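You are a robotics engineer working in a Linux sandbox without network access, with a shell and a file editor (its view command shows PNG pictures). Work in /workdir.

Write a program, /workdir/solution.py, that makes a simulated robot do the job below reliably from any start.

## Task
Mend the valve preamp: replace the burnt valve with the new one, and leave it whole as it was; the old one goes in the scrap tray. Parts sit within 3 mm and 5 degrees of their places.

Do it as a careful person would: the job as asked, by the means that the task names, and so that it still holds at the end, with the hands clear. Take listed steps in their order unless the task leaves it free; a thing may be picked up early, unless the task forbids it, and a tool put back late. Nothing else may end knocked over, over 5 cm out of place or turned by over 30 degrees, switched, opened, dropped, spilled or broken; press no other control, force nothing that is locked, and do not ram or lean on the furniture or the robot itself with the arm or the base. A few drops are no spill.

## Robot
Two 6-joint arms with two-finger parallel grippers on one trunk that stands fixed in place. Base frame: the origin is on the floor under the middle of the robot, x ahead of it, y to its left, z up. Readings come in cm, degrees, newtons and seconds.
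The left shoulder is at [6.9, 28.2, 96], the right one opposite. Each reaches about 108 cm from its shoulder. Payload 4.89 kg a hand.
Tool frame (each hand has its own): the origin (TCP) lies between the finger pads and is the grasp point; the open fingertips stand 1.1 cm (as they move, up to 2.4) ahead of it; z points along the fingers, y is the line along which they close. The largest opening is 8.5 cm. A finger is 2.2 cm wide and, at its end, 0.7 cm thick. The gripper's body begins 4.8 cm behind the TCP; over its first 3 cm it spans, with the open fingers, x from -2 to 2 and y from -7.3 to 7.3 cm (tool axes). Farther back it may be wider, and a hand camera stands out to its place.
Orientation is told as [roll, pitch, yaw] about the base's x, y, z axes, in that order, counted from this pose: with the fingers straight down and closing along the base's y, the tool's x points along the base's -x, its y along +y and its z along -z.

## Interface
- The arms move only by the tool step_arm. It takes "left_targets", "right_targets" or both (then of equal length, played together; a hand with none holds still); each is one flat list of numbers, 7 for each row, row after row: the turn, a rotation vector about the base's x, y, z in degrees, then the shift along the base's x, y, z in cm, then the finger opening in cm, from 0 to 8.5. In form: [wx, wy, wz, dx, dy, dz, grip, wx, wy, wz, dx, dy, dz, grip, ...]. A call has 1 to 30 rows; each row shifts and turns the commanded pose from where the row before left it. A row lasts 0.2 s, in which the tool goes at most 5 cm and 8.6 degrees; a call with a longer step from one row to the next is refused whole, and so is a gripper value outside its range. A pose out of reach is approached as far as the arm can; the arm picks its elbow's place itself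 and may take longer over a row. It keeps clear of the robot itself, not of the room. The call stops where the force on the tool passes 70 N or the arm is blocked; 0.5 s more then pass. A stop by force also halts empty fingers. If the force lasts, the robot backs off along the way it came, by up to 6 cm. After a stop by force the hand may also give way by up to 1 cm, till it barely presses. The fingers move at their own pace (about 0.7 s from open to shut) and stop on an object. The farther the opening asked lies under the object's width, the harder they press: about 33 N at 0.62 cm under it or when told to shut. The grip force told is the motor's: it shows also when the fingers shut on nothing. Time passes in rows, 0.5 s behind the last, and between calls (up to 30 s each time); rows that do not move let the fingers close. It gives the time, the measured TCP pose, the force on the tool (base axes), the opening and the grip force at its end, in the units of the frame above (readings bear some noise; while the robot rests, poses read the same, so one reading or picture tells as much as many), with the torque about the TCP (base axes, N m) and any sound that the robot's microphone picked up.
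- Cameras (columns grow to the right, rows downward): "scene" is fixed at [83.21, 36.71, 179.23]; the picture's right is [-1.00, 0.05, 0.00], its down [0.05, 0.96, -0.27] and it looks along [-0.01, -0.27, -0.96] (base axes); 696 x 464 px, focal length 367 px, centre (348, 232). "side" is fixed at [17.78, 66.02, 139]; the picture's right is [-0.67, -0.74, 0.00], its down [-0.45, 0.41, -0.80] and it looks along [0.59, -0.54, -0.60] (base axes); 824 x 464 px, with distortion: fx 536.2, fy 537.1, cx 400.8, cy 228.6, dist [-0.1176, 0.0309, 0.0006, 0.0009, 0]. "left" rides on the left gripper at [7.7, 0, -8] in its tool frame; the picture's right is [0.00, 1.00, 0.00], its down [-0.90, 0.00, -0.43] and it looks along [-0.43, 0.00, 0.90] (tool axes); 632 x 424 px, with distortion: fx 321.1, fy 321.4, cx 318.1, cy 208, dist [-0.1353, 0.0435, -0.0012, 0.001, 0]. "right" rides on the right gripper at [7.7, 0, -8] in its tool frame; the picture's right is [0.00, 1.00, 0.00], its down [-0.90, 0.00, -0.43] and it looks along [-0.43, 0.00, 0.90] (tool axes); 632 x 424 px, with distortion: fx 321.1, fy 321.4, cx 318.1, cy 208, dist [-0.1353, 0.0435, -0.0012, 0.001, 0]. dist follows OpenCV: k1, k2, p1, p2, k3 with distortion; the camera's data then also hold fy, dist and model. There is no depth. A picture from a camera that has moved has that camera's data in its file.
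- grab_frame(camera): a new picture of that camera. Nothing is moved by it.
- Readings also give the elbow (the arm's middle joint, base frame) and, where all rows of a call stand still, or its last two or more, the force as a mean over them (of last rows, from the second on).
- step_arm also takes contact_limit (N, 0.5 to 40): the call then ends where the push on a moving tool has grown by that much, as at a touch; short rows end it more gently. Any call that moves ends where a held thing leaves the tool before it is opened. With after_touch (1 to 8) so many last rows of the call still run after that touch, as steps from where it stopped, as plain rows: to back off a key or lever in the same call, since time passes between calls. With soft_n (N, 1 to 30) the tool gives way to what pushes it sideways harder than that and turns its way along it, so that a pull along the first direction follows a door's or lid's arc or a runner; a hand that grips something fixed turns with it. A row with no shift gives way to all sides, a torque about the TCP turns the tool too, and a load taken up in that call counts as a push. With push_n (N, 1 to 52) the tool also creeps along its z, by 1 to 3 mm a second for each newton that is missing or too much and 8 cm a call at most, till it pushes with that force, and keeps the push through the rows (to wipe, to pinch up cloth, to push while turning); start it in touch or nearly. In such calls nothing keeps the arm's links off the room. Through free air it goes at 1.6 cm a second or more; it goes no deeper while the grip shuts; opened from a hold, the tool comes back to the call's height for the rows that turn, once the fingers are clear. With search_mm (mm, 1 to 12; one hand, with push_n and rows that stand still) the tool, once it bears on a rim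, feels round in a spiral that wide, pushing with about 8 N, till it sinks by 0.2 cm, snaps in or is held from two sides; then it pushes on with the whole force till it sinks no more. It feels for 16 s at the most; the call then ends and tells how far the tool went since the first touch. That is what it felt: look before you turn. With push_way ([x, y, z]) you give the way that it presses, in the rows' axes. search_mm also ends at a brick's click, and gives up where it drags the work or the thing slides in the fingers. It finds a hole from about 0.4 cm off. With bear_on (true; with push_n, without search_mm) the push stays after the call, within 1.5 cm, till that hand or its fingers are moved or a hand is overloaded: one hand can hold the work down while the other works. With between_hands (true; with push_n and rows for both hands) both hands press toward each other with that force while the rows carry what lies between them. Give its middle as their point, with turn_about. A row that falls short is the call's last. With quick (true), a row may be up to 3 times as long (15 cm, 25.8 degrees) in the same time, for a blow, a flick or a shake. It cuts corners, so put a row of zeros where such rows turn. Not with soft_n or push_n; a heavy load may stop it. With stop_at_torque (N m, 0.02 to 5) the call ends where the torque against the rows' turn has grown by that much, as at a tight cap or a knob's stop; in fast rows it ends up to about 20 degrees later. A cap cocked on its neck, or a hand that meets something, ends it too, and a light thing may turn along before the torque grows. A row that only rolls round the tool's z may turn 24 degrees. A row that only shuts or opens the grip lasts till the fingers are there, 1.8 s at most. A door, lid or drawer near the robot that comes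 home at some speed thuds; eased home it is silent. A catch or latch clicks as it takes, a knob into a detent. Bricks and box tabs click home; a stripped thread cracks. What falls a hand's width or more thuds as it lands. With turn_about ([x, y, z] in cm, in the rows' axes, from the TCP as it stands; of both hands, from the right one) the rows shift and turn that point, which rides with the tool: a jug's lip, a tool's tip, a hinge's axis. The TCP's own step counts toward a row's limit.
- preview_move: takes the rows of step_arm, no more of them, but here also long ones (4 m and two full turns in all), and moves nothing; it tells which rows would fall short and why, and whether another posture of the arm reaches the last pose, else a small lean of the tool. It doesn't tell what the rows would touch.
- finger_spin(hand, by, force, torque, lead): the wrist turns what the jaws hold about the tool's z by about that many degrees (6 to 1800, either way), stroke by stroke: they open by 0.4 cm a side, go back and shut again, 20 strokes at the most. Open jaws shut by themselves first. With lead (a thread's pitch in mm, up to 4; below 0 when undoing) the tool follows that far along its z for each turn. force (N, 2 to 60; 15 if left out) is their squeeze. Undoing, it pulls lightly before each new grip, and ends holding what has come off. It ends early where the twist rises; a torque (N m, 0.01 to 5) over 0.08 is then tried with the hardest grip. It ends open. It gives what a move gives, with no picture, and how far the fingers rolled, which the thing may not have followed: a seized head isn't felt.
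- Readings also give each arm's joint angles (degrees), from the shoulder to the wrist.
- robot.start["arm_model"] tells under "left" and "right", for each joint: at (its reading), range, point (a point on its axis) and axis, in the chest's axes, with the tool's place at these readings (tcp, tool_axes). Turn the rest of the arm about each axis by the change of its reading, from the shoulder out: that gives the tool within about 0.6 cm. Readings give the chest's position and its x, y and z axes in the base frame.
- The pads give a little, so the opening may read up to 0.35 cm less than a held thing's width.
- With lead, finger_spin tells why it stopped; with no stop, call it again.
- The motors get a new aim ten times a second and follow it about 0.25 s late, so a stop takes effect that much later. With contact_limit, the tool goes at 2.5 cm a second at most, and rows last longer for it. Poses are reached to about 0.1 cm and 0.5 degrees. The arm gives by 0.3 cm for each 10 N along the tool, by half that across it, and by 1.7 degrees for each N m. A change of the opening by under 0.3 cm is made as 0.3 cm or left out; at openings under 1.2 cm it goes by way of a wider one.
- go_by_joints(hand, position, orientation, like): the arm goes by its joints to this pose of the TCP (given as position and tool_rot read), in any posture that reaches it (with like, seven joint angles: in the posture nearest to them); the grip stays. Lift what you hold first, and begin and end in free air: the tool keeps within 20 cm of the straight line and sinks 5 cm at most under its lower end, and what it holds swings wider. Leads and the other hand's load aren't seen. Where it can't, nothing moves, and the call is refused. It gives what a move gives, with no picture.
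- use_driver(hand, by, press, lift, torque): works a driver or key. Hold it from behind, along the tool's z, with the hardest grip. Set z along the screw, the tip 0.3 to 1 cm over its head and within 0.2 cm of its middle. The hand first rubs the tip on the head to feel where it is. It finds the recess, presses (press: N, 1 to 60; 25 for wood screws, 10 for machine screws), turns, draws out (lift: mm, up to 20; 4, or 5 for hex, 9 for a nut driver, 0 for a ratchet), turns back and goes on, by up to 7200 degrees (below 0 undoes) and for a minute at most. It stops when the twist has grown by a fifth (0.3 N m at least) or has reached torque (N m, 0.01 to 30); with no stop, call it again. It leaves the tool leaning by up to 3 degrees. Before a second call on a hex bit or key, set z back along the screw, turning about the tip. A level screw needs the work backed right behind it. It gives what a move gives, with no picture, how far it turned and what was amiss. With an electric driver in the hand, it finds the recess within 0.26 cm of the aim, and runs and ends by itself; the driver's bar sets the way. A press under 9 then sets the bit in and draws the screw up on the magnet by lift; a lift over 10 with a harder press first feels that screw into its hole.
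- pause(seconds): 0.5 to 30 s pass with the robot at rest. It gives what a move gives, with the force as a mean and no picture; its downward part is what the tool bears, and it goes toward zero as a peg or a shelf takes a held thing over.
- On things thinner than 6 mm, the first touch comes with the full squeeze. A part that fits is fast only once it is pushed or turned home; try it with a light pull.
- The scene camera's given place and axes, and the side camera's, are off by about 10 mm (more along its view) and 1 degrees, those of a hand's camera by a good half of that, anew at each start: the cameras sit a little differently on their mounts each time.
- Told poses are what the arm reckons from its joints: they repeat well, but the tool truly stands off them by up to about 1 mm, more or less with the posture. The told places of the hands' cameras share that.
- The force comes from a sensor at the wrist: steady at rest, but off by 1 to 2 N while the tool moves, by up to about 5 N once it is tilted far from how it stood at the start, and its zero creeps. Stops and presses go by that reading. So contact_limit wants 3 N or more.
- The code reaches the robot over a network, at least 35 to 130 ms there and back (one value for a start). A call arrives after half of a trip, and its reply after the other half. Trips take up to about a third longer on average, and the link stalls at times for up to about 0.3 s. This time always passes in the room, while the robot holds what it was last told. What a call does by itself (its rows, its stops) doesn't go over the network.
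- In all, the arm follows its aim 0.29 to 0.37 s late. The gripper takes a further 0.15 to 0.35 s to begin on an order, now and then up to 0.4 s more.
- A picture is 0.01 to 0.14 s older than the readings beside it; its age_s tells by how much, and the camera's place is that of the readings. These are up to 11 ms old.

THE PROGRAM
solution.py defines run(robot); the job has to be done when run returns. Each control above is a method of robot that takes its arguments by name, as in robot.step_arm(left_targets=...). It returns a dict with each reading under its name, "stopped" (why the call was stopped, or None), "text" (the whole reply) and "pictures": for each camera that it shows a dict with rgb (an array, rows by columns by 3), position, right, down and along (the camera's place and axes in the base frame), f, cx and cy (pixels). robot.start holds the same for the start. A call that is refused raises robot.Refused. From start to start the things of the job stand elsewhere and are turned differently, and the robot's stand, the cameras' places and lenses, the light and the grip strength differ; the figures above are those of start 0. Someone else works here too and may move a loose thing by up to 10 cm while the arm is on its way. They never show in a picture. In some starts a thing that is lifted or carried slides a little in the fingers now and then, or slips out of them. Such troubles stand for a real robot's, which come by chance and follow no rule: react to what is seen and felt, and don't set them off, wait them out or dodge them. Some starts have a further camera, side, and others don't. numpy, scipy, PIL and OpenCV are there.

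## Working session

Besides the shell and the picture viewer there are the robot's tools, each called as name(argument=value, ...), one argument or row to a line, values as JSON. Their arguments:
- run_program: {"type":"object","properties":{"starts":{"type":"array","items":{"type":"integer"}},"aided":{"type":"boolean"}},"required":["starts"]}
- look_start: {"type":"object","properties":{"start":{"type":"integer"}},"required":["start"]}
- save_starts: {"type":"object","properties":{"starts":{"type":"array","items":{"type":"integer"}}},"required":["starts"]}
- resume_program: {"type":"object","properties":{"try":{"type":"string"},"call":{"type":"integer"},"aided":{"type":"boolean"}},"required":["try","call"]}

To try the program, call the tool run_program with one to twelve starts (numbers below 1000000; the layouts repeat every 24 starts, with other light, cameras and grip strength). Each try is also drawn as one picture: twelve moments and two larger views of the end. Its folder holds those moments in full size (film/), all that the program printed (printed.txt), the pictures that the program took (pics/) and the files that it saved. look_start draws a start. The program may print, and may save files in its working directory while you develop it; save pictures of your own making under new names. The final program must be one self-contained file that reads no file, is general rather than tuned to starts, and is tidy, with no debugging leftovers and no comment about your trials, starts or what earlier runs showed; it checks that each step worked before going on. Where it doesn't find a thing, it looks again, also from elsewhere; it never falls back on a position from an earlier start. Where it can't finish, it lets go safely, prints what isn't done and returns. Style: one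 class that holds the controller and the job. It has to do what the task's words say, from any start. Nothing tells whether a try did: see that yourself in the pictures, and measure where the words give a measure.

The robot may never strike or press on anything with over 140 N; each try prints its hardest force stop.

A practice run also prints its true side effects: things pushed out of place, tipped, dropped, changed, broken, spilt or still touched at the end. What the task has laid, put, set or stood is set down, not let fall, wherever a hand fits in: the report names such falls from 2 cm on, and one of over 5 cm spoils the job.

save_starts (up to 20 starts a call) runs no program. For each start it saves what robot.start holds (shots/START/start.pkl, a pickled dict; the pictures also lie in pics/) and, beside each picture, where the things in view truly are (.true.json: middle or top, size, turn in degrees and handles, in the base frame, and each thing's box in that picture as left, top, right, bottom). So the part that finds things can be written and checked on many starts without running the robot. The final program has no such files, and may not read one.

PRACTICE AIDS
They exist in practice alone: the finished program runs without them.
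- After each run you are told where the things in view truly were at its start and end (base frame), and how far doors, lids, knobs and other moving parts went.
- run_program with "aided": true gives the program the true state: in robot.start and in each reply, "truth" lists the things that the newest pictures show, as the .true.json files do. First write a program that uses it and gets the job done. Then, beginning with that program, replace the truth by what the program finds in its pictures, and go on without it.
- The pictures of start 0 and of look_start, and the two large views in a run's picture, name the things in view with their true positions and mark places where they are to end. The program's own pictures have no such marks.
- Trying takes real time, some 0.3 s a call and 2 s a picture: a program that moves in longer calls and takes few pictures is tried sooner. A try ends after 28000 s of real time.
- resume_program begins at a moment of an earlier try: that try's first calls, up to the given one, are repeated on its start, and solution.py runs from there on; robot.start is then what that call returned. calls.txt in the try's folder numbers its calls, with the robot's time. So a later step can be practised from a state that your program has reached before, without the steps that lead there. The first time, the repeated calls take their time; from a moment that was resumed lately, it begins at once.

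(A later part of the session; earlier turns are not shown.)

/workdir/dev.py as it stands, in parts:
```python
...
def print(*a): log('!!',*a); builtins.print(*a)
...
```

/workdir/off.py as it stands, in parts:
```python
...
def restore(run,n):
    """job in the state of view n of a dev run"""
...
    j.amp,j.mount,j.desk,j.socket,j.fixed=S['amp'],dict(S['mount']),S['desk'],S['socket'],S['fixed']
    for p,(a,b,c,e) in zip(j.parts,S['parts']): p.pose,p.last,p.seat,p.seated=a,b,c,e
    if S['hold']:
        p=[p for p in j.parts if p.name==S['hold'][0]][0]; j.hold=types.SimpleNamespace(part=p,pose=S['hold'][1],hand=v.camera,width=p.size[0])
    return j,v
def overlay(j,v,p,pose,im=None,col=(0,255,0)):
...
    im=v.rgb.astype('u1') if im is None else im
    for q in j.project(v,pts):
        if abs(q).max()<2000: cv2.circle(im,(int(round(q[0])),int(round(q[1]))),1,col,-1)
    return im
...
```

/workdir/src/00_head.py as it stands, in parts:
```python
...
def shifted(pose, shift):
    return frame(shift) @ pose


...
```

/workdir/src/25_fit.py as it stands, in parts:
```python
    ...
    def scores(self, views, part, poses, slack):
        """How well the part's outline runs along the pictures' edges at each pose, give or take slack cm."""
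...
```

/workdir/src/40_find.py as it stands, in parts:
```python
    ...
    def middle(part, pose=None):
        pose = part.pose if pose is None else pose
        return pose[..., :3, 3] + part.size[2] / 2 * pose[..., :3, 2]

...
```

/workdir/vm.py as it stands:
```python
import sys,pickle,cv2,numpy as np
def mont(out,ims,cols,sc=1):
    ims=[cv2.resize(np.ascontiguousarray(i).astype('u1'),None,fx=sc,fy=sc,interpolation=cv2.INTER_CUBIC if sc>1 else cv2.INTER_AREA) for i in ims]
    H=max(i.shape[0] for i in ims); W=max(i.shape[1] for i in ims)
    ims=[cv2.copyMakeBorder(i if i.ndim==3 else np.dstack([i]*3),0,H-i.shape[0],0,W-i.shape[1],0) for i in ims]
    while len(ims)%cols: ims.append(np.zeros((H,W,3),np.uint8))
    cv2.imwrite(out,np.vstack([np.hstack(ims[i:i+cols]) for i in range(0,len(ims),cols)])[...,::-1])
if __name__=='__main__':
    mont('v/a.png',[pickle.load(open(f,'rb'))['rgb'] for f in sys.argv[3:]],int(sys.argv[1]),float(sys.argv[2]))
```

```bash
cd /workdir && cat dev.py sm.py off.py ed.py; cat t/m3.py
```

```text
import pickle, time, traceback, builtins
LOG=open('log.txt','w')
def log(*a): builtins.print(*a,file=LOG,flush=True)
np.set_printoptions(precision=2,suppress=True,linewidth=200)
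class Spy:
    def __init__(s,r): s.r=r; s.start=r.start; s.Refused=r.Refused; s.truth=r.start.get('truth'); s.n=0
    def __getattr__(s,k):
        f=getattr(s.r,k)
        def g(**kw):
            rep=f(**kw); s.n+=1
            if k=='grab_frame': s.truth=rep.get('truth')
            if k=='step_arm':
                h='left' if 'left_targets' in kw else 'right'; o={a:b for a,b in kw.items() if 'targets' not in a}
                ex=[x[:150].replace('tool went since the first touch','') for x in rep['text'].split('\n') if x.startswith(('heard','the '))]
                if o or ex or rep['stopped'] or (len(kw[h+'_targets'])==7 and (kw[h+'_targets'][5]==-.2 or kw[h+'_targets']==[0]*7)):
                    log(f'      #{s.n} t{rep["t"]:.0f}',h[0],rep[h+'_position'],rep[h+'_tool_rot'],'F',rep[h+'_wrist_force'],'w',rep[h+'_width'],*o.values(),(rep['stopped'] or '').split(': ',1)[-1][:60].replace('the force on the tool changed by as much as was asked; the c','TOUCH').replace('it sank and bears again, or is held from two sides; the comm','IN'),*ex)
            return rep
        return g
class Dev(ValveJob):
    nv=0; depth=0
    def snap(self,camera):
        v=ValveJob.snap(self,camera); v.n=self.nv; self.nv+=1
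        d=dict(vars(v)); d['rgb']=d['rgb'].astype('u1'); d['truth']=self.robot.truth
        d['state']=dict(amp=self.amp,mount=dict(self.mount),desk=self.desk,socket=self.socket,fixed=self.fixed,hold=self.hold and (self.hold.part.name,self.hold.pose),parts=[(p.pose,p.last,p.seat,p.seated) for p in self.parts])
        pickle.dump(d,open(f'v{v.n:02d}.pkl','wb')); return v
    def err(self,part,pose):
        nm={'cage':'valve cage','shield':'valve shield'}.get(part.name,part.name)
        T=[t for t in self.robot.truth or [] if t['name']==nm and 'centre' in t]
        if not T or pose is None: return ''
        m=self.middle(part,pose); t=min(T,key=lambda t:np.linalg.norm(m-t['centre']))
        return f'err {m-t["centre"]} tilt {angle_between(pose[:3,2],Z):.0f}/{t["tilt"]}'
    def sharpen(self,*a,**k):
        r=ValveJob.sharpen(self,*a,**k); self.sc=getattr(self,'sc',[])[-3:]+[round(r[1],2)]; return r
    def calibrate(self):
        r=ValveJob.calibrate(self); log('calibrate %.2f'%r,self.amp[:3,3],'%.1f'%heading(self.amp[:3,0])); return r
    def check_preamp(self,v):
        a=self.amp; r=ValveJob.check_preamp(self,v); log(f'   amp v{v.n} %.2f'%r,self.amp[:3,3]-a[:3,3],'%.2f'%(heading(self.amp[:3,0])-heading(a[:3,0]))); return r
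    def measure(self,views,part,pose):
        r=ValveJob.measure(self,views,part,pose); log(f'   measure {part.name} v{views[0].n} %.2f'%r[1],r[2],self.middle(part,r[0]),self.err(part,r[0])); return r
    def confirm(self,part,v):
        a=part.pose
        try: ValveJob.confirm(self,part,v)
        finally: log(f'   confirm {part.name} v{v.n}','' if part.seated else self.sc[-1],None if part.pose is None else self.middle(part)-self.middle(part,a),self.err(part,part.pose if part.pose is not None else a))
    def check_hold(self,v):
        a=self.hold.pose; ValveJob.check_hold(self,v); p=self.hold.part
        log(f'   hold {p.name} v{v.n}',*self.sc[-3:],'' if np.allclose(a,self.hold.pose) else f'SLID {(self.hold.pose-a)[:3,3]} {angle_between(a[2,:3],self.hold.pose[2,:3]):.0f}',self.err(p,v.tool@np.linalg.inv(self.hold.pose)))
    def choose_grip(self,part,*a):
        t=time.time(); g=ValveJob.choose_grip(self,part,*a)
        log(f' grip {part.name} #{self.robot.n}',g and f'{g.hand} tilt {angle_between(g.pose[:3,2],-Z):.0f}{" PINCH"*g.pinch} cam {"up" if g.take[2,0]>0 else "down"} open {g.opening:.1f} cost {g.cost:.1f}/{g.effort:.1f} at {g.take[:3,3]}','%.1fs'%(time.time()-t)); return g
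    def bring_over(self,*a):
        g=ValveJob.bring_over(self,*a); log('   give',g[:3,3],'tilt %.0f'%angle_between(g[:3,2],-Z)); return g
    def find(self,part):
        log(' find',part.name,f'#{self.robot.n}'); ValveJob.find(self,part)
    def find_burnt(self):
        ValveJob.find_burnt(self); log(' socket',self.socket)
    def press(self,hand,part,*a):
        log('   press',carry(part.pose,part.size[2]*Z)+self.fingertip(part.press)*Z); ValveJob.press(self,hand,part,*a)
def print(*a): log('!!',*a); builtins.print(*a)
def run(robot):
    j=Dev(Spy(robot))
    try: j.run()
    except Exception: log(traceback.format_exc()); builtins.print('CRASH')
    j.map and pickle.dump(dict(bare=j.map.bare>0,height=j.map.height.astype('f2'),corner=j.map.cells[0,0],empty=j.map.empty),open('map.pkl','wb')); log('end t',j.reply['t'],'calls',j.robot.n,'MB',int(__import__('resource').getrusage(0).ru_maxrss/1e3))
import sys,glob,re
for a in sys.argv[1:]:
  for d in sorted(glob.glob(f'runs/{a}*'),key=lambda d:(d[:9],int(d.split('start')[1]))):
    try: L=open(d+'/log.txt').read().splitlines()
    except: print(d,'no log'); continue
    s=int(d.split('start')[1]); print(f'== {d[5:]} L{s%24}',L[-1][:44],'relays',sum('grip new' in l for l in L)-1,'searches',sum('[0, 0, -1]' in l for l in L))
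    for l in L:
        big=False; m=re.search(r'err \[(.*?)\]',l)
        if m: big=max(abs(float(x)) for x in m.group(1).split())>.35
        if l.startswith('!!') and 'mended' not in l or 'SLID' in l or big or 'Error' in l or 'thud' in l or 'force on the tool passed' in l or 'blocked' in l: print('  ',l.strip()[:190])
import pickle,glob,json,time,sys,types,numpy as np,cv2
np.set_printoptions(precision=2,suppress=True,linewidth=170)
src=''.join(open(f).read() for f in sorted(glob.glob('/workdir/src/*.py')))
exec(compile(src,'sol','exec'),globals())
def job(s):
    r=types.SimpleNamespace(start=pickle.load(open(f'/workdir/shots/{s}/start.pkl','rb')))
    return ValveJob(r)
def truth(s,name):
    for f in glob.glob(f'/workdir/shots/{s}/pics/*.true.json'):
        for t in json.load(open(f))['things']:
            if t['name']==name and 'centre' in t: return t
    for k in (s%24,s%24+24):
        for f in glob.glob(f'/workdir/shots/{k}/pics/*.true.json'):
            for t in json.load(open(f))['things']:
                if t['name']==name and 'centre' in t: return t
    return dict(centre=[0,0,0],yaw=0)
def true_amp(s):
    t=truth(s%24,'valve cage'); R=turn(Z,t['yaw']+90)
    return frame(np.array([*t['centre'][:2],71])+R@[3,0,0],R)
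from vm import mont
RUNS={int(d.split('start')[1]):d for d in sorted(glob.glob('/workdir/runs/00[789]_start*'))}
def loadv(f):
    v=types.SimpleNamespace(**pickle.load(open(f,'rb'))); v.rgb=v.rgb.astype('f4')
    if v.tool is not None: v.tool=v.told@np.linalg.inv(CAMERA)
    return v
def views(s,tag='survey'): return [loadv(f) for f in sorted(glob.glob(RUNS[s]+f'/v*_{tag}.pkl'))]
def draw(j,v,pts,col=(0,255,0),sc=1,im=None):
    im=cv2.resize(v.rgb.astype('u1'),None,fx=sc,fy=sc,interpolation=cv2.INTER_CUBIC) if im is None else im
    for p in (j.project(v,pts).reshape(-1,2)+.5)*sc-.5:
        if 0<=p[0]<im.shape[1]-1 and 0<=p[1]<im.shape[0]-1: im[int(round(p[1])),int(round(p[0]))]=col
    return im
def restore(run,n):
    """job in the state of view n of a dev run"""
    d=sorted(glob.glob(f'/workdir/runs/{run}*'))[0]; s=int(d.split('start')[1]); j=job(s%24); v=loadv(f'{d}/v{n:02d}.pkl'); S=v.state
    j.amp,j.mount,j.desk,j.socket,j.fixed=S['amp'],dict(S['mount']),S['desk'],S['socket'],S['fixed']
    for p,(a,b,c,e) in zip(j.parts,S['parts']): p.pose,p.last,p.seat,p.seated=a,b,c,e
    if S['hold']:
        p=[p for p in j.parts if p.name==S['hold'][0]][0]; j.hold=types.SimpleNamespace(part=p,pose=S['hold'][1],hand=v.camera,width=p.size[0])
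    return j,v
def overlay(j,v,p,pose,im=None,col=(0,255,0)):
    pts=j.contour(v,outline_at(p,pose),facing(pose,j.eye(v)[:3,3]) if p.round else pose)[0]
    im=v.rgb.astype('u1') if im is None else im
    for q in j.project(v,pts):
        if abs(q).max()<2000: cv2.circle(im,(int(round(q[0])),int(round(q[1]))),1,col,-1)
    return im
def with_map(j,run):
    M=pickle.load(open(sorted(glob.glob(f'/workdir/runs/{run}*'))[0]+'/map.pkl','rb')); n=M['bare'].shape[0]
    cells=M['corner']+MAP_STEP*np.stack(np.meshgrid(np.arange(n),np.arange(n),[0],indexing='ij'),-1)[:,:,0]
    j.map=types.SimpleNamespace(cells=cells,bare=np.float32(M['bare']),height=M['height'].astype('f8'),empty=M['empty']); b=cells@j.amp[:3,0]; j.map.ledge=b-b[M['bare']].min()+.5; j.update_map(); return j
def set_tool(j,hand,pose,width=8.5):
    j.reply=dict(j.reply); j.reply[hand+'_position']=pose[:3,3]; j.reply[hand+'_tool_rot']=Rotation.from_matrix(pose[:3,:3]@TOOL_DOWN).as_euler('xyz',degrees=True); j.reply[hand+'_width']=width
def rest_pose(j,hand): return j.arm_at(hand, np.array([-22 * j.arms[hand].sense, 2, 90, 0, 0, 0], float))[0]
def finger_outline(self, opening):
    tip, pad = self.fingertip(opening), opening / 2
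    lines = [((y, -0.5), (y, -3.4)) for y in (0.1, 0.62)] + [((0.2, z), (0.52, z)) for z in (-0.27, -3.69)]
    return np.vstack([edge(*((1.1, side * (pad + y), tip + z) for y, z in line), step=0.08 + 0.3 * (i < 2)) for side in (-1, 1) for i, line in enumerate(lines)])
def sub(p,*pairs):
    p=[f for f in __import__('glob').glob('/workdir/src/*.py') if p in f][0]
    s=open(p).read()
    for a,b in zip(pairs[::2],pairs[1::2]):
        if isinstance(a,tuple):
            i=s.index(a[0]); k=s.index(a[1],i) if a[1] else len(s); s=s[:i]+b+s[k:]
        else:
            assert s.count(a)==1,(p,a,s.count(a)); s=s.replace(a,b)
    open(p,'w').write(s)
from off import *
ims=[]
for s in (3,58,59,62,66,68,69,71,65,60,32,'020_start55','020_start56','020_start57','020_start61','020_start64'):
    run=f'021_start{s}' if isinstance(s,int) else s
    n=min(int(f[-6:-4]) for f in glob.glob(f'runs/{run}/v*.pkl') if (pickle.load(open(f,'rb'))['state']['hold'] or [0])[0]=='cage')-1
    j,v=restore(run,n); with_map(j,run); h=j.map.height
    for hd in HANDS: set_tool(j,hd,rest_pose(j,hd))
    out=[]
    for p in (j.cage,j.shield):
        if p is j.shield: j.socket=0; j.fixed=preamp_solids(j.amp,0); j.give_seat(p,SOCKETS[0])
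        g=j.choose_grip(p,j.parking,4.0); give=j.easiest(g.hand,g,*j.parking(p),4.0)[1]; p.pose=give@np.linalg.inv(g.pose); p.seated=False
        out+=[g.hand,round(g.effort,1),give[:2,3]]
    print(run,*out)
    im=np.dstack([np.clip(h*40,0,255),j.map.bare*130+np.clip(h*8,0,120),(h>20)*200]).astype('u1')
    for p,c in zip(j.parts,((255,255,255),(0,255,255),(0,0,0),(255,255,0),(255,0,255))):
        if p.pose is not None: im[distance_to(j.shape(p),j.map.cells+(j.middle(p)[2]-j.desk)*Z)<0]=c
    im[distance_to(box(j.amp,DECK),j.map.cells+Z)<0]=(60,120,255)
    ims.append(np.ascontiguousarray(im[::-1,::-1][60:240]))
mont('v/a.png',ims,4,1.1)
```

```bash
cd /workdir && cat src/*.py dev.py > solution.py && python3 -c "import ast;ast.parse(open('solution.py').read())" && free -m && nproc && df -h . | tail -1 && du -sh runs
```

```text
               total        used        free      shared  buff/cache   available
Mem:            3984         338        2920          13         954        3646
Swap:              0           0           0
2
/dev/vda        252G  5.4G   76G   7% /
3.4G	runs
```

run_program(
  starts=[3,63,72,73,74,75,76,77],
  aided=true,
)

```text
start 3: the program ran to its end; ended at 517 s after 256 calls; force stops 0; side effects: none; picture: runs/022_start3/film.png
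truly, at the start (base frame, cm): clear valve middle [82.0, 13.8, 79.0], turned -90.0 degrees; clear valve middle [82.0, 9.0, 79.0], turned -90.0 degrees; new valve middle [96.0, -6.3, 72.0], turned 134.0 degrees; valve shield middle [82.0, 13.8, 79.1], turned -90.0 degrees; valve shield middle [82.0, 9.0, 79.1], turned -90.0 degrees; valve shield middle [82.0, 4.2, 79.1], turned -90.0 degrees; valve cage middle [82.0, 9.0, 79.7], turned -90.0 degrees; burnt valve middle [82.0, 4.2, 79.0], turned -90.0 degrees; scrap tray top [77.0, -12.5, 71.4], turned -90.0 degrees; scrap tray middle [77.0, -12.5, 72.3], turned -90.0 degrees
truly, at the end (base frame, cm): clear valve middle [82.0, 13.8, 79.0], turned -90.0 degrees; clear valve middle [82.0, 9.0, 79.0], turned -90.0 degrees; new valve middle [82.0, 4.2, 79.0], turned -130.0 degrees; valve shield middle [82.0, 13.8, 79.1], turned -90.0 degrees; valve shield middle [82.0, 9.0, 79.1], turned -90.0 degrees; valve shield middle [82.0, 4.2, 79.1], turned -83.0 degrees; valve cage middle [82.0, 9.0, 79.7], turned -90.0 degrees; burnt valve middle [77.0, -12.4, 72.4], turned -14.0 degrees; scrap tray top [77.0, -12.5, 71.4], turned -90.0 degrees; leaflet middle [82.1, 46.8, 80.4], turned -67.0 degrees
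truly, parts that move: test button slides from 0 (shut) to 2 (open) mm: -0 at the start, -0 to -0 on the way, -0 at the end
The preamp is mended.

start 63: the program ran to its end; ended at 395 s after 167 calls; force stops 0; side effects: none; picture: runs/022_start63/film.png
truly, at the start (base frame, cm): clear valve middle [82.0, 13.8, 79.0], turned -90.0 degrees; clear valve middle [82.0, 9.0, 79.0], turned -90.0 degrees; new valve middle [74.6, 11.2, 72.0], turned 34.0 degrees; valve shield middle [82.0, 13.8, 79.1], turned -90.0 degrees; valve shield middle [82.0, 9.0, 79.1], turned -90.0 degrees; valve shield middle [82.0, 4.2, 79.1], turned -90.0 degrees; valve cage middle [82.0, 9.0, 79.7], turned -90.0 degrees; burnt valve middle [82.0, 4.2, 79.0], turned -90.0 degrees; scrap tray top [77.0, -12.5, 71.4], turned -90.0 degrees; leaflet middle [81.7, 42.0, 80.4], turned -70.0 degrees; scrap tray middle [77.0, -12.5, 72.3], turned -90.0 degrees
truly, at the end (base frame, cm): clear valve middle [82.0, 13.8, 79.0], turned -90.0 degrees; clear valve middle [82.0, 9.0, 79.0], turned -90.0 degrees; new valve middle [74.6, 11.2, 72.0], turned 34.0 degrees; valve shield middle [82.0, 13.8, 79.1], turned -90.0 degrees; valve shield middle [82.0, 9.0, 79.1], turned -90.0 degrees; valve shield middle [82.0, 4.2, 79.1], turned -90.0 degrees; valve cage middle [82.0, 9.0, 79.7], turned -90.0 degrees; burnt valve middle [82.0, 4.2, 79.0], turned -90.0 degrees; scrap tray top [77.0, -12.5, 71.4], turned -90.0 degrees; leaflet middle [81.7, 42.0, 80.4], turned -70.0 degrees
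truly, parts that move: test button slides from 0 (shut) to 2 (open) mm: -0 at the start, -0 to -0 on the way, -0 at the end; ctrl key slides from 0 (shut) to 2 (open) mm: -0 at the start, -0 to -0 on the way, -0 at the end; low c piano key turns from 0 (shut) to 4 (open) degrees: -0 at the start, -0 to -0 on the way, -0 at the end; fn key slides from 0 (shut) to 2 (open) mm: -0 at the start, -0 to -0 on the way, -0 at the end; shift key slides from 0 (shut) to 2 (open) mm: -0 at the start, -0 to -0 on the way, -0 at the end; low c sharp piano key turns from 0 (shut) to 4 (open) degrees: -0 at the start, -0 to -0 on the way, -0 at the end; caps key slides from 0 (shut) to 2 (open) mm: -0 at the start, -0 to -0 on the way, -0 at the end
Stopped, because the new valve was not found. Not done: look at the work; take off the cage; find the burnt valve; take off its shield; put the burnt valve in the scrap tray; plug in the new valve; put the shield back; put the cage back.

start 72: the program ran to its end; ended at 577 s after 286 calls; force stops 0; side effects: none; picture: runs/022_start72/film.png
truly, at the start (base frame, cm): new valve middle [100.3, -3.2, 72.0], turned 148.0 degrees; valve shield middle [82.0, 18.8, 79.1], turned -90.0 degrees; valve shield middle [82.0, 14.0, 79.1], turned -90.0 degrees; valve shield middle [82.0, 9.2, 79.1], turned -90.0 degrees; valve cage middle [82.0, 14.0, 79.7], turned -90.0 degrees; scrap tray top [77.0, -7.5, 71.4], turned -90.0 degrees; scrap tray middle [77.0, -7.5, 72.3], turned -90.0 degrees; leaflet middle [81.4, 48.9, 80.4], turned -70.0 degrees
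truly, at the end (base frame, cm): clear valve middle [82.0, 18.8, 79.0], turned -90.0 degrees; clear valve middle [82.0, 14.0, 79.0], turned -90.0 degrees; new valve middle [82.0, 9.2, 79.0], turned -118.0 degrees; valve shield middle [82.0, 18.8, 79.1], turned -90.0 degrees; valve shield middle [82.0, 14.0, 79.1], turned -90.0 degrees; valve shield middle [82.0, 9.2, 79.1], turned -85.0 degrees; valve cage middle [82.0, 14.0, 79.7], turned -90.0 degrees; burnt valve middle [77.0, -7.5, 72.4], turned -15.0 degrees; scrap tray top [77.0, -7.5, 71.4], turned -90.0 degrees; leaflet middle [81.4, 48.9, 80.4], turned -70.0 degrees
truly, parts that move: test button slides from 0 (shut) to 2 (open) mm: -0 at the start, -0 to -0 on the way, -0 at the end; low c piano key turns from 0 (shut) to 4 (open) degrees: -0 at the start, -0 to -0 on the way, -0 at the end; low d piano key turns from 0 (shut) to 4 (open) degrees: -0 at the start, -0 to -0 on the way, -0 at the end; low c sharp piano key turns from 0 (shut) to 4 (open) degrees: -0 at the start, -0 to -0 on the way, -0 at the end; low e piano key turns from 0 (shut) to 4 (open) degrees: -0 at the start, -0 to -0 on the way, -0 at the end; low d sharp piano key turns from 0 (shut) to 4 (open) degrees: -0 at the start, -0 to -0 on the way, -0 at the end; low f piano key turns from 0 (shut) to 4 (open) degrees: -0 at the start, -0 to -0 on the way, -0 at the end; ctrl key slides from 0 (shut) to 2 (open) mm: -0 at the start, -0 to -0 on the way, -0 at the end
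The preamp is mended.

start 73: the program ran to its end; ended at 519 s after 274 calls; force stops 0; side effects: none; picture: runs/022_start73/film.png
truly, at the start (base frame, cm): clear valve middle [87.0, 13.8, 79.0], turned -90.0 degrees; clear valve middle [87.0, 9.0, 79.0], turned -90.0 degrees; new valve middle [92.7, -10.3, 72.0], turned -54.0 degrees; valve shield middle [87.0, 13.8, 79.1], turned -90.0 degrees; valve shield middle [87.0, 9.0, 79.1], turned -90.0 degrees; valve shield middle [87.0, 4.2, 79.1], turned -90.0 degrees; valve cage middle [87.0, 9.0, 79.7], turned -90.0 degrees; burnt valve middle [87.0, 4.2, 79.0], turned -90.0 degrees; scrap tray top [82.0, -12.5, 71.4], turned -90.0 degrees; scrap tray middle [82.0, -12.5, 72.3], turned -90.0 degrees
truly, at the end (base frame, cm): clear valve middle [87.0, 13.8, 79.0], turned -90.0 degrees; clear valve middle [87.0, 9.0, 79.0], turned -90.0 degrees; new valve middle [87.0, 4.2, 79.0], turned -154.0 degrees; valve shield middle [87.0, 13.8, 79.1], turned -90.0 degrees; valve shield middle [87.0, 9.0, 79.1], turned -90.0 degrees; valve shield middle [87.0, 4.2, 79.1], turned -83.0 degrees; valve cage middle [87.0, 9.0, 79.7], turned -90.0 degrees; burnt valve middle [82.0, -12.5, 72.4], turned -150.0 degrees; scrap tray top [82.0, -12.5, 71.4], turned -90.0 degrees
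truly, parts that move: test button slides from 0 (shut) to 2 (open) mm: -0 at the start, -0 to -0 on the way, -0 at the end
cage: it has moved
cage: it has moved
cage: it has moved
cage: it has moved
cage: it has moved
cage: it has moved
cage: it has moved
The preamp is mended.

start 74: the program ran to its end; ended at 554 s after 266 calls; force stops 0; side effects: none; picture: runs/022_start74/film.png
truly, at the start (base frame, cm): clear valve middle [82.0, 13.8, 79.0], turned -90.0 degrees; new valve middle [93.2, -13.2, 72.0], turned -61.0 degrees; valve shield middle [82.0, 13.8, 79.1], turned -90.0 degrees; valve shield middle [82.0, 9.0, 79.1], turned -90.0 degrees; valve shield middle [82.0, 4.2, 79.1], turned -90.0 degrees; valve cage middle [82.0, 9.0, 79.7], turned -90.0 degrees; scrap tray top [77.0, -12.5, 71.4], turned -90.0 degrees; scrap tray middle [77.0, -12.5, 72.3], turned -90.0 degrees; valve holder middle [88.2, -16.5, 71.7], turned -95.0 degrees; leaflet middle [83.3, 41.3, 80.4], turned -75.0 degrees; valve preamp middle [85.0, 9.0, 75.9], turned -90.0 degrees
truly, at the end (base frame, cm): clear valve middle [82.0, 13.8, 79.0], turned -90.0 degrees; clear valve middle [82.0, 9.0, 79.0], turned -90.0 degrees; new valve middle [82.0, 4.2, 79.0], turned -133.0 degrees; valve shield middle [82.0, 13.8, 79.1], turned -90.0 degrees; valve shield middle [82.0, 9.0, 79.1], turned -90.0 degrees; valve shield middle [82.0, 4.2, 79.1], turned -86.0 degrees; valve cage middle [82.0, 9.0, 79.7], turned -90.0 degrees; burnt valve middle [77.1, -12.5, 72.4], turned -16.0 degrees; scrap tray top [77.0, -12.5, 71.4], turned -90.0 degrees; leaflet middle [83.3, 41.3, 80.4], turned -75.0 degrees
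truly, parts that move: test button slides from 0 (shut) to 2 (open) mm: -0 at the start, -0 to -0 on the way, -0 at the end; ctrl key slides from 0 (shut) to 2 (open) mm: -0 at the start, -0 to -0 on the way, -0 at the end; low c piano key turns from 0 (shut) to 4 (open) degrees: -0 at the start, -0 to -0 on the way, -0 at the end; fn key slides from 0 (shut) to 2 (open) mm: -0 at the start, -0 to -0 on the way, -0 at the end
cage: it has moved
The preamp is mended.

start 75: the program ran to its end; ended at 569 s after 290 calls; force stops 0; side effects: none; picture: runs/022_start75/film.png
truly, at the start (base frame, cm): new valve middle [96.0, -6.3, 72.0], turned 134.0 degrees; valve shield middle [82.0, 13.8, 79.1], turned -90.0 degrees; valve shield middle [82.0, 9.0, 79.1], turned -90.0 degrees; valve shield middle [82.0, 4.2, 79.1], turned -90.0 degrees; valve cage middle [82.0, 9.0, 79.7], turned -90.0 degrees; scrap tray top [77.0, -12.5, 71.4], turned -90.0 degrees; leaflet middle [82.1, 46.8, 80.4], turned -67.0 degrees
truly, at the end (base frame, cm): clear valve middle [82.0, 9.0, 79.0], turned -90.0 degrees; new valve middle [82.0, 4.2, 79.0], turned -134.0 degrees; valve shield middle [82.0, 13.8, 79.1], turned -90.0 degrees; valve shield middle [82.0, 9.0, 79.1], turned -90.0 degrees; valve shield middle [82.0, 4.2, 79.1], turned -85.0 degrees; valve cage middle [82.0, 9.0, 79.7], turned -90.0 degrees; burnt valve middle [77.0, -12.6, 72.4], turned -15.0 degrees; scrap tray top [77.0, -12.5, 71.4], turned -90.0 degrees; leaflet middle [82.1, 46.8, 80.4], turned -67.0 degrees
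truly, parts that move: test button slides from 0 (shut) to 2 (open) mm: -0 at the start, -0 to -0 on the way, -0 at the end
cage: it slipped out of the fingers
The preamp is mended.

start 76: the program ran to its end; ended at 624 s after 278 calls; force stops 0; side effects: none; picture: runs/022_start76/film.png
truly, at the start (base frame, cm): clear valve middle [47.0, 13.8, 79.0], turned -90.0 degrees; clear valve middle [47.0, 9.0, 79.0], turned -90.0 degrees; new valve middle [65.5, 1.2, 72.0], turned -165.0 degrees; valve shield middle [47.0, 13.8, 79.1], turned -90.0 degrees; valve shield middle [47.0, 9.0, 79.1], turned -90.0 degrees; valve shield middle [47.0, 4.2, 79.1], turned -90.0 degrees; valve cage middle [47.0, 9.0, 79.7], turned -90.0 degrees; burnt valve middle [47.0, 4.2, 79.0], turned -90.0 degrees; scrap tray top [42.0, -12.5, 71.4], turned -90.0 degrees; leaflet middle [47.5, 40.6, 80.4], turned -73.0 degrees; plain spare plug middle [65.7, 32.3, 71.4], turned -96.0 degrees; valve holder middle [53.5, -10.5, 71.7], turned -90.0 degrees; banded spare plug middle [68.9, 26.8, 71.4], turned -80.0 degrees; felt cleaning block middle [66.0, -20.0, 72.6], turned -78.0 degrees; banded spare plug middle [69.9, 38.4, 71.4], turned -78.0 degrees; plain spare plug middle [66.2, 20.1, 71.4], turned -87.0 degrees
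truly, at the end (base frame, cm): new valve middle [47.0, 4.2, 79.0], turned -119.0 degrees; valve shield middle [47.0, 13.8, 79.1], turned -90.0 degrees; valve shield middle [47.0, 9.0, 79.1], turned -90.0 degrees; valve shield middle [47.0, 4.2, 79.1], turned -90.0 degrees; valve cage middle [47.0, 9.0, 79.7], turned -90.0 degrees; burnt valve middle [42.0, -12.5, 72.4], turned -166.0 degrees; scrap tray top [42.0, -12.5, 71.4], turned -90.0 degrees; leaflet middle [47.5, 40.6, 80.4], turned -73.0 degrees; low c piano key middle [67.6, -52.2, 73.4], turned to -0.0 degrees (shut 0.0, open 4.0); low d piano key middle [67.5, -54.5, 73.4], turned to -0.0 degrees (shut 0.0, open 4.0); low c sharp piano key middle [69.8, -53.1, 73.9], turned to -0.0 degrees (shut 0.0, open 4.0); low d sharp piano key middle [70.1, -55.2, 73.9], turned to -0.0 degrees (shut 0.0, open 4.0); low e piano key middle [68.2, -56.7, 73.4], turned to -0.0 degrees (shut 0.0, open 4.0); low f piano key middle [68.5, -58.5, 73.4], turned to -0.0 degrees (shut 0.0, open 4.0); marker pen middle [66.0, 53.0, 71.9], turned -20.0 degrees; low f sharp piano key middle [70.7, -59.4, 73.9], turned to -0.0 degrees (shut 0.0, open 4.0)
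truly, parts that move: low c piano key turns from 0 (shut) to 4 (open) degrees: -0 at the start, -0 to -0 on the way, -0 at the end; test button slides from 0 (shut) to 2 (open) mm: -0 at the start, -0 to -0 on the way, -0 at the end; low d piano key turns from 0 (shut) to 4 (open) degrees: -0 at the start, -0 to -0 on the way, -0 at the end; low c sharp piano key turns from 0 (shut) to 4 (open) degrees: -0 at the start, -0 to -0 on the way, -0 at the end; low d sharp piano key turns from 0 (shut) to 4 (open) degrees: -0 at the start, -0 to -0 on the way, -0 at the end; low e piano key turns from 0 (shut) to 4 (open) degrees: -0 at the start, -0 to -0 on the way, -0 at the end; low f piano key turns from 0 (shut) to 4 (open) degrees: -0 at the start, -0 to -0 on the way, -0 at the end; low f sharp piano key turns from 0 (shut) to 4 (open) degrees: -0 at the start, -0 to -0 on the way, -0 at the end
new valve: it does not find its way in
The preamp is mended.

start 77: the program ran to its end; ended at 575 s after 271 calls; force stops 0; side effects: none; picture: runs/022_start77/film.png
truly, at the start (base frame, cm): clear valve middle [87.0, 8.8, 79.0], turned -90.0 degrees; clear valve middle [87.0, 4.0, 79.0], turned -90.0 degrees; new valve middle [77.9, 1.0, 72.0], turned -5.0 degrees; valve shield middle [87.0, 8.8, 79.1], turned -90.0 degrees; valve shield middle [87.0, 4.0, 79.1], turned -90.0 degrees; valve shield middle [87.0, -0.8, 79.1], turned -90.0 degrees; valve cage middle [87.0, 4.0, 79.7], turned -90.0 degrees; burnt valve middle [87.0, -0.8, 79.0], turned -90.0 degrees; scrap tray top [82.0, -17.5, 71.4], turned -90.0 degrees; scrap tray middle [82.0, -17.5, 72.3], turned -90.0 degrees; leaflet middle [86.6, 33.5, 80.4], turned -73.0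 degrees
truly, at the end (base frame, cm): clear valve middle [87.0, 8.8, 79.0], turned -90.0 degrees; clear valve middle [87.0, 4.0, 79.0], turned -90.0 degrees; new valve middle [87.0, -0.8, 79.0], turned 179.0 degrees; valve shield middle [87.0, 8.8, 79.1], turned -90.0 degrees; valve shield middle [87.0, 4.0, 79.1], turned -90.0 degrees; valve shield middle [87.0, -0.8, 79.1], turned -91.0 degrees; valve cage middle [87.0, 4.0, 79.7], turned -90.0 degrees; burnt valve middle [82.0, -17.5, 72.4], turned -15.0 degrees; scrap tray top [82.0, -17.5, 71.4], turned -90.0 degrees
truly, parts that move: test button slides from 0 (shut) to 2 (open) mm: -0 at the start, -0 to -0 on the way, -0 at the end; ctrl key slides from 0 (shut) to 2 (open) mm: -0 at the start, -0 to -0 on the way, -0 at the end; shift key slides from 0 (shut) to 2 (open) mm: -0 at the start, -0 to -0 on the way, -0 at the end
cage: it has moved
The preamp is mended.
```

```bash
cd /workdir && python3 sm.py 022; echo; cat runs/022_start63/log.txt | cut -c1-200 | head -60; grep -h "^end" runs/022*/log.txt
```

```text
== 022_start3 L3 end t 516.5 calls 256 MB 308 relays 2 searches 0
== 022_start63 L15 end t 394.9 calls 167 MB 287 relays -1 searches 0
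   measure new valve v18 0.17 False [76.82 13.46 72.07] err [2.22 2.26 0.07] tilt 90/90
   measure new valve v20 0.17 True [107.18  11.85  71.12] err [32.58  0.65 -0.88] tilt 83/90
   measure new valve v25 0.10 True [66.23 34.75 73.29] err [-8.37 23.55  1.29] tilt 107/90
   measure new valve v27 0.18 True [ 99.67 -23.1   72.9 ] err [ 25.07 -34.3    0.9 ] tilt 80/90
   measure new valve v29 0.19 False [ 80.19 -12.82  72.47] err [  5.59 -24.02   0.47] tilt 90/90
   measure new valve v36 0.26 True [91.9  30.61 71.21] err [17.3  19.41 -0.79] tilt 99/90
   measure new valve v38 0.13 False [66.39 40.67 72.07] err [-8.21 29.47  0.07] tilt 90/90
   measure new valve v45 0.19 False [80.1  -8.78 72.47] err [  5.5  -19.98   0.47] tilt 90/90
   measure new valve v47 0.20 True [91.6  30.1  71.91] err [17.   18.9  -0.09] tilt 104/90
   !! Stopped, because the new valve was not found. Not done: look at the work; take off the cage; find the burnt valve; take off its shield; put the burnt valve in the scrap tray; plug in the 
== 022_start72 L0 end t 577.3 calls 286 MB 311 relays 2 searches 1
   measure new valve v16 0.12 True [102.38  -1.6   73.02] err [ 3.18 -5.2   0.92] tilt 86/90
   measure new valve v18 0.18 True [91.26 37.06 72.1 ] err [-7.94 33.46  0.  ] tilt 65/90
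   measure new valve v20 0.20 True [107.38  16.8   73.25] err [ 8.18 13.2   1.15] tilt 86/90
   hold cage v28 0.39 0.07 0.25 SLID [0.  0.2 0.8] 0 err [ 0.13 -0.1   0.01] tilt 0/0
== 022_start73 L1 end t 519.4 calls 274 MB 302 relays 2 searches 1
   confirm cage v35 0.34 [ 0.23 -0.8   0.  ] err [ 0.15  7.21 -0.05] tilt 0/0
   !! cage: it has moved
   confirm cage v36 0.4 [ 0.03 -1.2   0.  ] err [ 0.18  6.01 -0.05] tilt 0/0
   !! cage: it has moved
   confirm cage v37 0.41 [-0.03 -1.37  0.  ] err [ 0.15  4.63 -0.05] tilt 0/0
   !! cage: it has moved
   confirm cage v38 0.44 [-0.   -1.02  0.  ] err [ 0.14  3.62 -0.05] tilt 0/0
   !! cage: it has moved
   confirm cage v39 0.5 [-0.03 -1.22  0.  ] err [ 0.11  2.4  -0.05] tilt 0/0
   !! cage: it has moved
   confirm cage v40 0.53 [ 0.02 -1.19  0.  ] err [ 0.14  1.21 -0.05] tilt 0/0
   !! cage: it has moved
   !! cage: it has moved
== 022_start74 L2 end t 554.3 calls 266 MB 312 relays 2 searches 3
   confirm cage v20 0.46 [ 1.21 -0.27  0.  ] err [ 1.14 -0.23  0.04] tilt 0/0
   hold new valve v32 0.64 0.5 0.5  err [0.04 0.04 0.36] tilt 0/0
   !! cage: it has moved
== 022_start75 L3 end t 568.7 calls 290 MB 307 relays 2 searches 2
   hold cage v19 0.44 0.13 0.25 SLID [ 0.  -0.1  0.5] 0 err [ 0.07 -0.03 -0.08] tilt 0/0
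   !! cage: it slipped out of the fingers
   measure cage v41 0.34 True [89.37 27.03 76.05] err [0.07 1.33 1.15] tilt 33/0
   hold cage v44 0.51 0.17 0.36 SLID [-0.   -0.08  0.67] 0 err [ 0.01 -0.24 -0.06] tilt 0/0
== 022_start76 L4 end t 623.6 calls 278 MB 305 relays 2 searches 6
   !! new valve: it does not find its way in
== 022_start77 L5 end t 575.0 calls 271 MB 287 relays 2 searches 1
   confirm cage v20 0.61 [ 0.64 -1.21  0.  ] err [ 0.71 -1.27 -0.06] tilt 0/0
   !! cage: it has moved

calibrate 0.79 [85.03  8.87 71.02] -0.2
calibrate 0.78 [85.03  8.87 71.02] -0.2
 find scrap tray #44
   measure scrap tray v14 0.85 False [ 77.   -12.44  72.32] err [-0.    0.06  0.02] tilt 0/0
 find new valve #50
   measure new valve v16 0.31 False [74.65 10.98 72.07] err [ 0.05 -0.22  0.07] tilt 90/90
   measure new valve v18 0.17 False [76.82 13.46 72.07] err [2.22 2.26 0.07] tilt 90/90
   measure new valve v20 0.17 True [107.18  11.85  71.12] err [32.58  0.65 -0.88] tilt 83/90
   measure new valve v25 0.10 True [66.23 34.75 73.29] err [-8.37 23.55  1.29] tilt 107/90
   measure new valve v27 0.18 True [ 99.67 -23.1   72.9 ] err [ 25.07 -34.3    0.9 ] tilt 80/90
   measure new valve v29 0.19 False [ 80.19 -12.82  72.47] err [  5.59 -24.02   0.47] tilt 90/90
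   measure new valve v34 0.27 False [74.59 10.98 72.07] err [-0.01 -0.22  0.07] tilt 90/90
   measure new valve v36 0.26 True [91.9  30.61 71.21] err [17.3  19.41 -0.79] tilt 99/90
   measure new valve v38 0.13 False [66.39 40.67 72.07] err [-8.21 29.47  0.07] tilt 90/90
   measure new valve v43 0.24 False [74.61 10.94 72.07] err [ 0.01 -0.26  0.07] tilt 90/90
   measure new valve v45 0.19 False [80.1  -8.78 72.47] err [  5.5  -19.98   0.47] tilt 90/90
   measure new valve v47 0.20 True [91.6  30.1  71.91] err [17.   18.9  -0.09] tilt 104/90
!! Stopped, because the new valve was not found. Not done: look at the work; take off the cage; find the burnt valve; take off its shield; put the burnt valve in the scrap tray; plug in the new valve;
end t 394.9 calls 167 MB 287
end t 516.5 calls 256 MB 308
end t 394.9 calls 167 MB 287
end t 577.3 calls 286 MB 311
end t 519.4 calls 274 MB 302
end t 554.3 calls 266 MB 312
end t 568.7 calls 290 MB 307
end t 623.6 calls 278 MB 305
end t 575.0 calls 271 MB 287
```

```bash
cd /workdir && cat show.py; ./py show.py 3 0.9 022_start63:16,17,34,35,3,9
```

```text
from off import *
# show.py cols scale run:n,n,n ...
ims=[]
for a in sys.argv[3:]:
    run,ns=a.split(':')
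    for n in ns.split(','):
        j,v=restore(run,int(n)); im=(255*(v.rgb/255)**.8).astype('u1')
        if j.hold: overlay(j,v,j.hold.part,v.tool@np.linalg.inv(j.hold.pose),im)
        for p in j.parts:
            if p.pose is not None: overlay(j,v,p,p.pose,im,(0,255,255))
        cv2.putText(im,f'{run}:{n}',(5,20),0,.6,(255,255,0),2); ims.append(im)
mont('v/a.png',ims,int(sys.argv[1]),float(sys.argv[2]))
```

View /workdir/v/a.png

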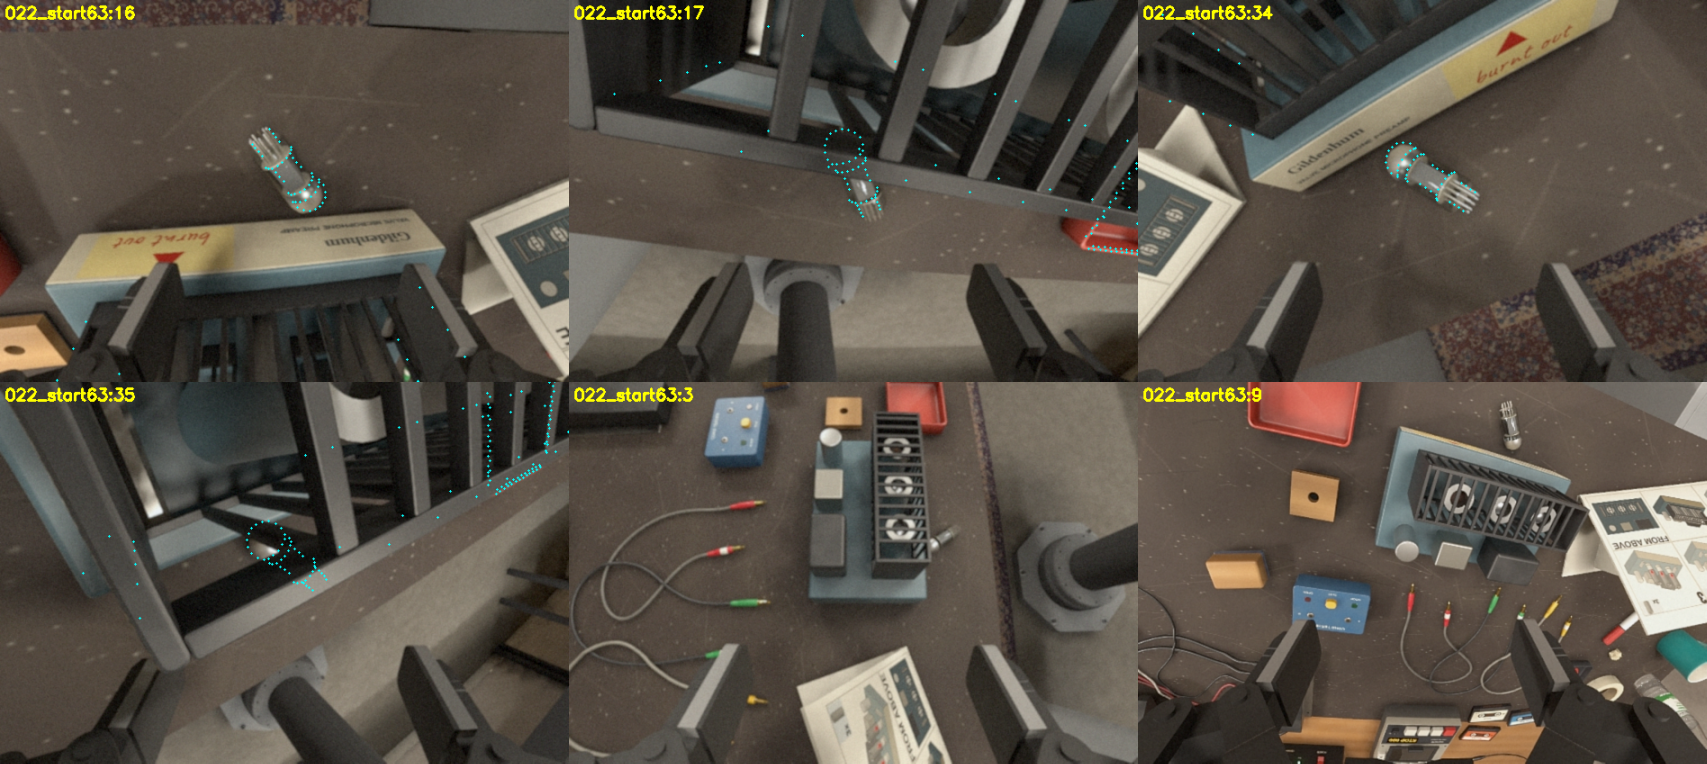

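```bash
cd /workdir && cat > t/k1.py <<'E'
from off import *
ims=[]
for run,n in (('022_start74',20),('022_start77',20),('021_start60',20),('022_start73',35),('022_start73',40),('022_start3',20)):
    j,v=restore(run,n); p=j.cage
    T=[t for t in v.truth if t['name']=='valve cage']
    pose=p.pose
    if pose is None: print(run,'nopose'); continue
    ds=np.arange(-3.6,3.7,.1)
    poses=shifted(pose,ds[:,None]*pose[:3,1])
    sc=np.max([j.scores([v],p,shifted(poses,dx*pose[:3,0]),.05) for dx in (-.2,-.1,0,.1,.2)],axis=0)
    print(run,n,T and pose[:3,:3].T@(T[0]['centre']-j.middle(p)),[ (round(ds[i],1),round(sc[i],2)) for i in range(1,len(ds)-1) if sc[i]>sc[i-1] and sc[i]>=sc[i+1] and sc[i]>.25])
    im=(255*(v.rgb/255)**.8).astype('u1'); overlay(j,v,p,pose,im); ims.append(im)
mont('v/a.png',ims,3,.9)
E
./py t/k1.py
```

```text
022_start74 20 [ 0.03  0.09 -0.04] [(np.float64(-2.4), np.float64(0.38)), (np.float64(-2.1), np.float64(0.25)), (np.float64(-1.2), np.float64(0.39)), (np.float64(-0.9), np.float64(0.27)), (np.float64(0.0), np.float64(0.44)), (np.float64(0.3), np.float64(0.29)), (np.float64(0.9), np.float64(0.34)), (np.float64(1.2), np.float64(0.43)), (np.float64(1.5), np.float64(0.25)), (np.float64(2.4), np.float64(0.41)), (np.float64(2.7), np.float64(0.27)), (np.float64(3.3), np.float64(0.28))]
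022_start77 20 [ 0.02 -0.09  0.06] [(np.float64(-3.4), np.float64(0.43)), (np.float64(-3.1), np.float64(0.33)), (np.float64(-2.5), np.float64(0.37)), (np.float64(-2.2), np.float64(0.51)), (np.float64(-1.3), np.float64(0.39)), (np.float64(-1.0), np.float64(0.51)), (np.float64(-0.7), np.float64(0.39)), (np.float64(-0.1), np.float64(0.46)), (np.float64(0.2), np.float64(0.57)), (np.float64(0.5), np.float64(0.43)), (np.float64(1.4), np.float64(0.6)), (np.float64(1.7), np.float64(0.47)), (np.float64(2.6), np.float64(0.53))]
021_start60 20 [-0.05 -0.08 -0.03] [(np.float64(-3.5), np.float64(0.39)), (np.float64(-3.2), np.float64(0.29)), (np.float64(-2.6), np.float64(0.31)), (np.float64(-2.3), np.float64(0.42)), (np.float64(-2.0), np.float64(0.31)), (np.float64(-1.4), np.float64(0.34)), (np.float64(-1.1), np.float64(0.47)), (np.float64(-0.8), np.float64(0.33)), (np.float64(-0.2), np.float64(0.37)), (np.float64(0.1), np.float64(0.51)), (np.float64(0.4), np.float64(0.37)), (np.float64(1.0), np.float64(0.38)), (np.float64(1.3), np.float64(0.51)), (np.float64(1.6), np.float64(0.37)), (np.float64(2.2), np.float64(0.35)), (np.float64(2.5), np.float64(0.47)), (np.float64(2.8), np.float64(0.34)), (np.float64(3.3), np.float64(0.34))]
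022_start73 35 [ 0.09 -8.01  0.05] [(np.float64(-3.2), np.float64(0.38)), (np.float64(-2.9), np.float64(0.34)), (np.float64(-2.3), np.float64(0.3)), (np.float64(-2.0), np.float64(0.38)), (np.float64(-0.8), np.float64(0.34)), (np.float64(0.4), np.float64(0.28))]
022_start73 40 [-0.1  -2.4   0.05] [(np.float64(-2.7), np.float64(0.39)), (np.float64(-2.4), np.float64(0.56)), (np.float64(-1.5), np.float64(0.35)), (np.float64(-1.2), np.float64(0.52)), (np.float64(-0.3), np.float64(0.32)), (np.float64(0.0), np.float64(0.47)), (np.float64(0.9), np.float64(0.29)), (np.float64(1.2), np.float64(0.43)), (np.float64(2.1), np.float64(0.26)), (np.float64(2.4), np.float64(0.37))]
022_start3 20 [-0.15  0.01  0.02] [(np.float64(-3.4), np.float64(0.28)), (np.float64(-2.5), np.float64(0.42)), (np.float64(-2.2), np.float64(0.33)), (np.float64(-1.3), np.float64(0.41)), (np.float64(-1.0), np.float64(0.3)), (np.float64(-0.4), np.float64(0.36)), (np.float64(-0.1), np.float64(0.56)), (np.float64(0.2), np.float64(0.37)), (np.float64(0.8), np.float64(0.3)), (np.float64(1.1), np.float64(0.48)), (np.float64(1.4), np.float64(0.33)), (np.float64(2.0), np.float64(0.27)), (np.float64(2.3), np.float64(0.44)), (np.float64(2.6), np.float64(0.3)), (np.float64(3.5), np.float64(0.4))]
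```

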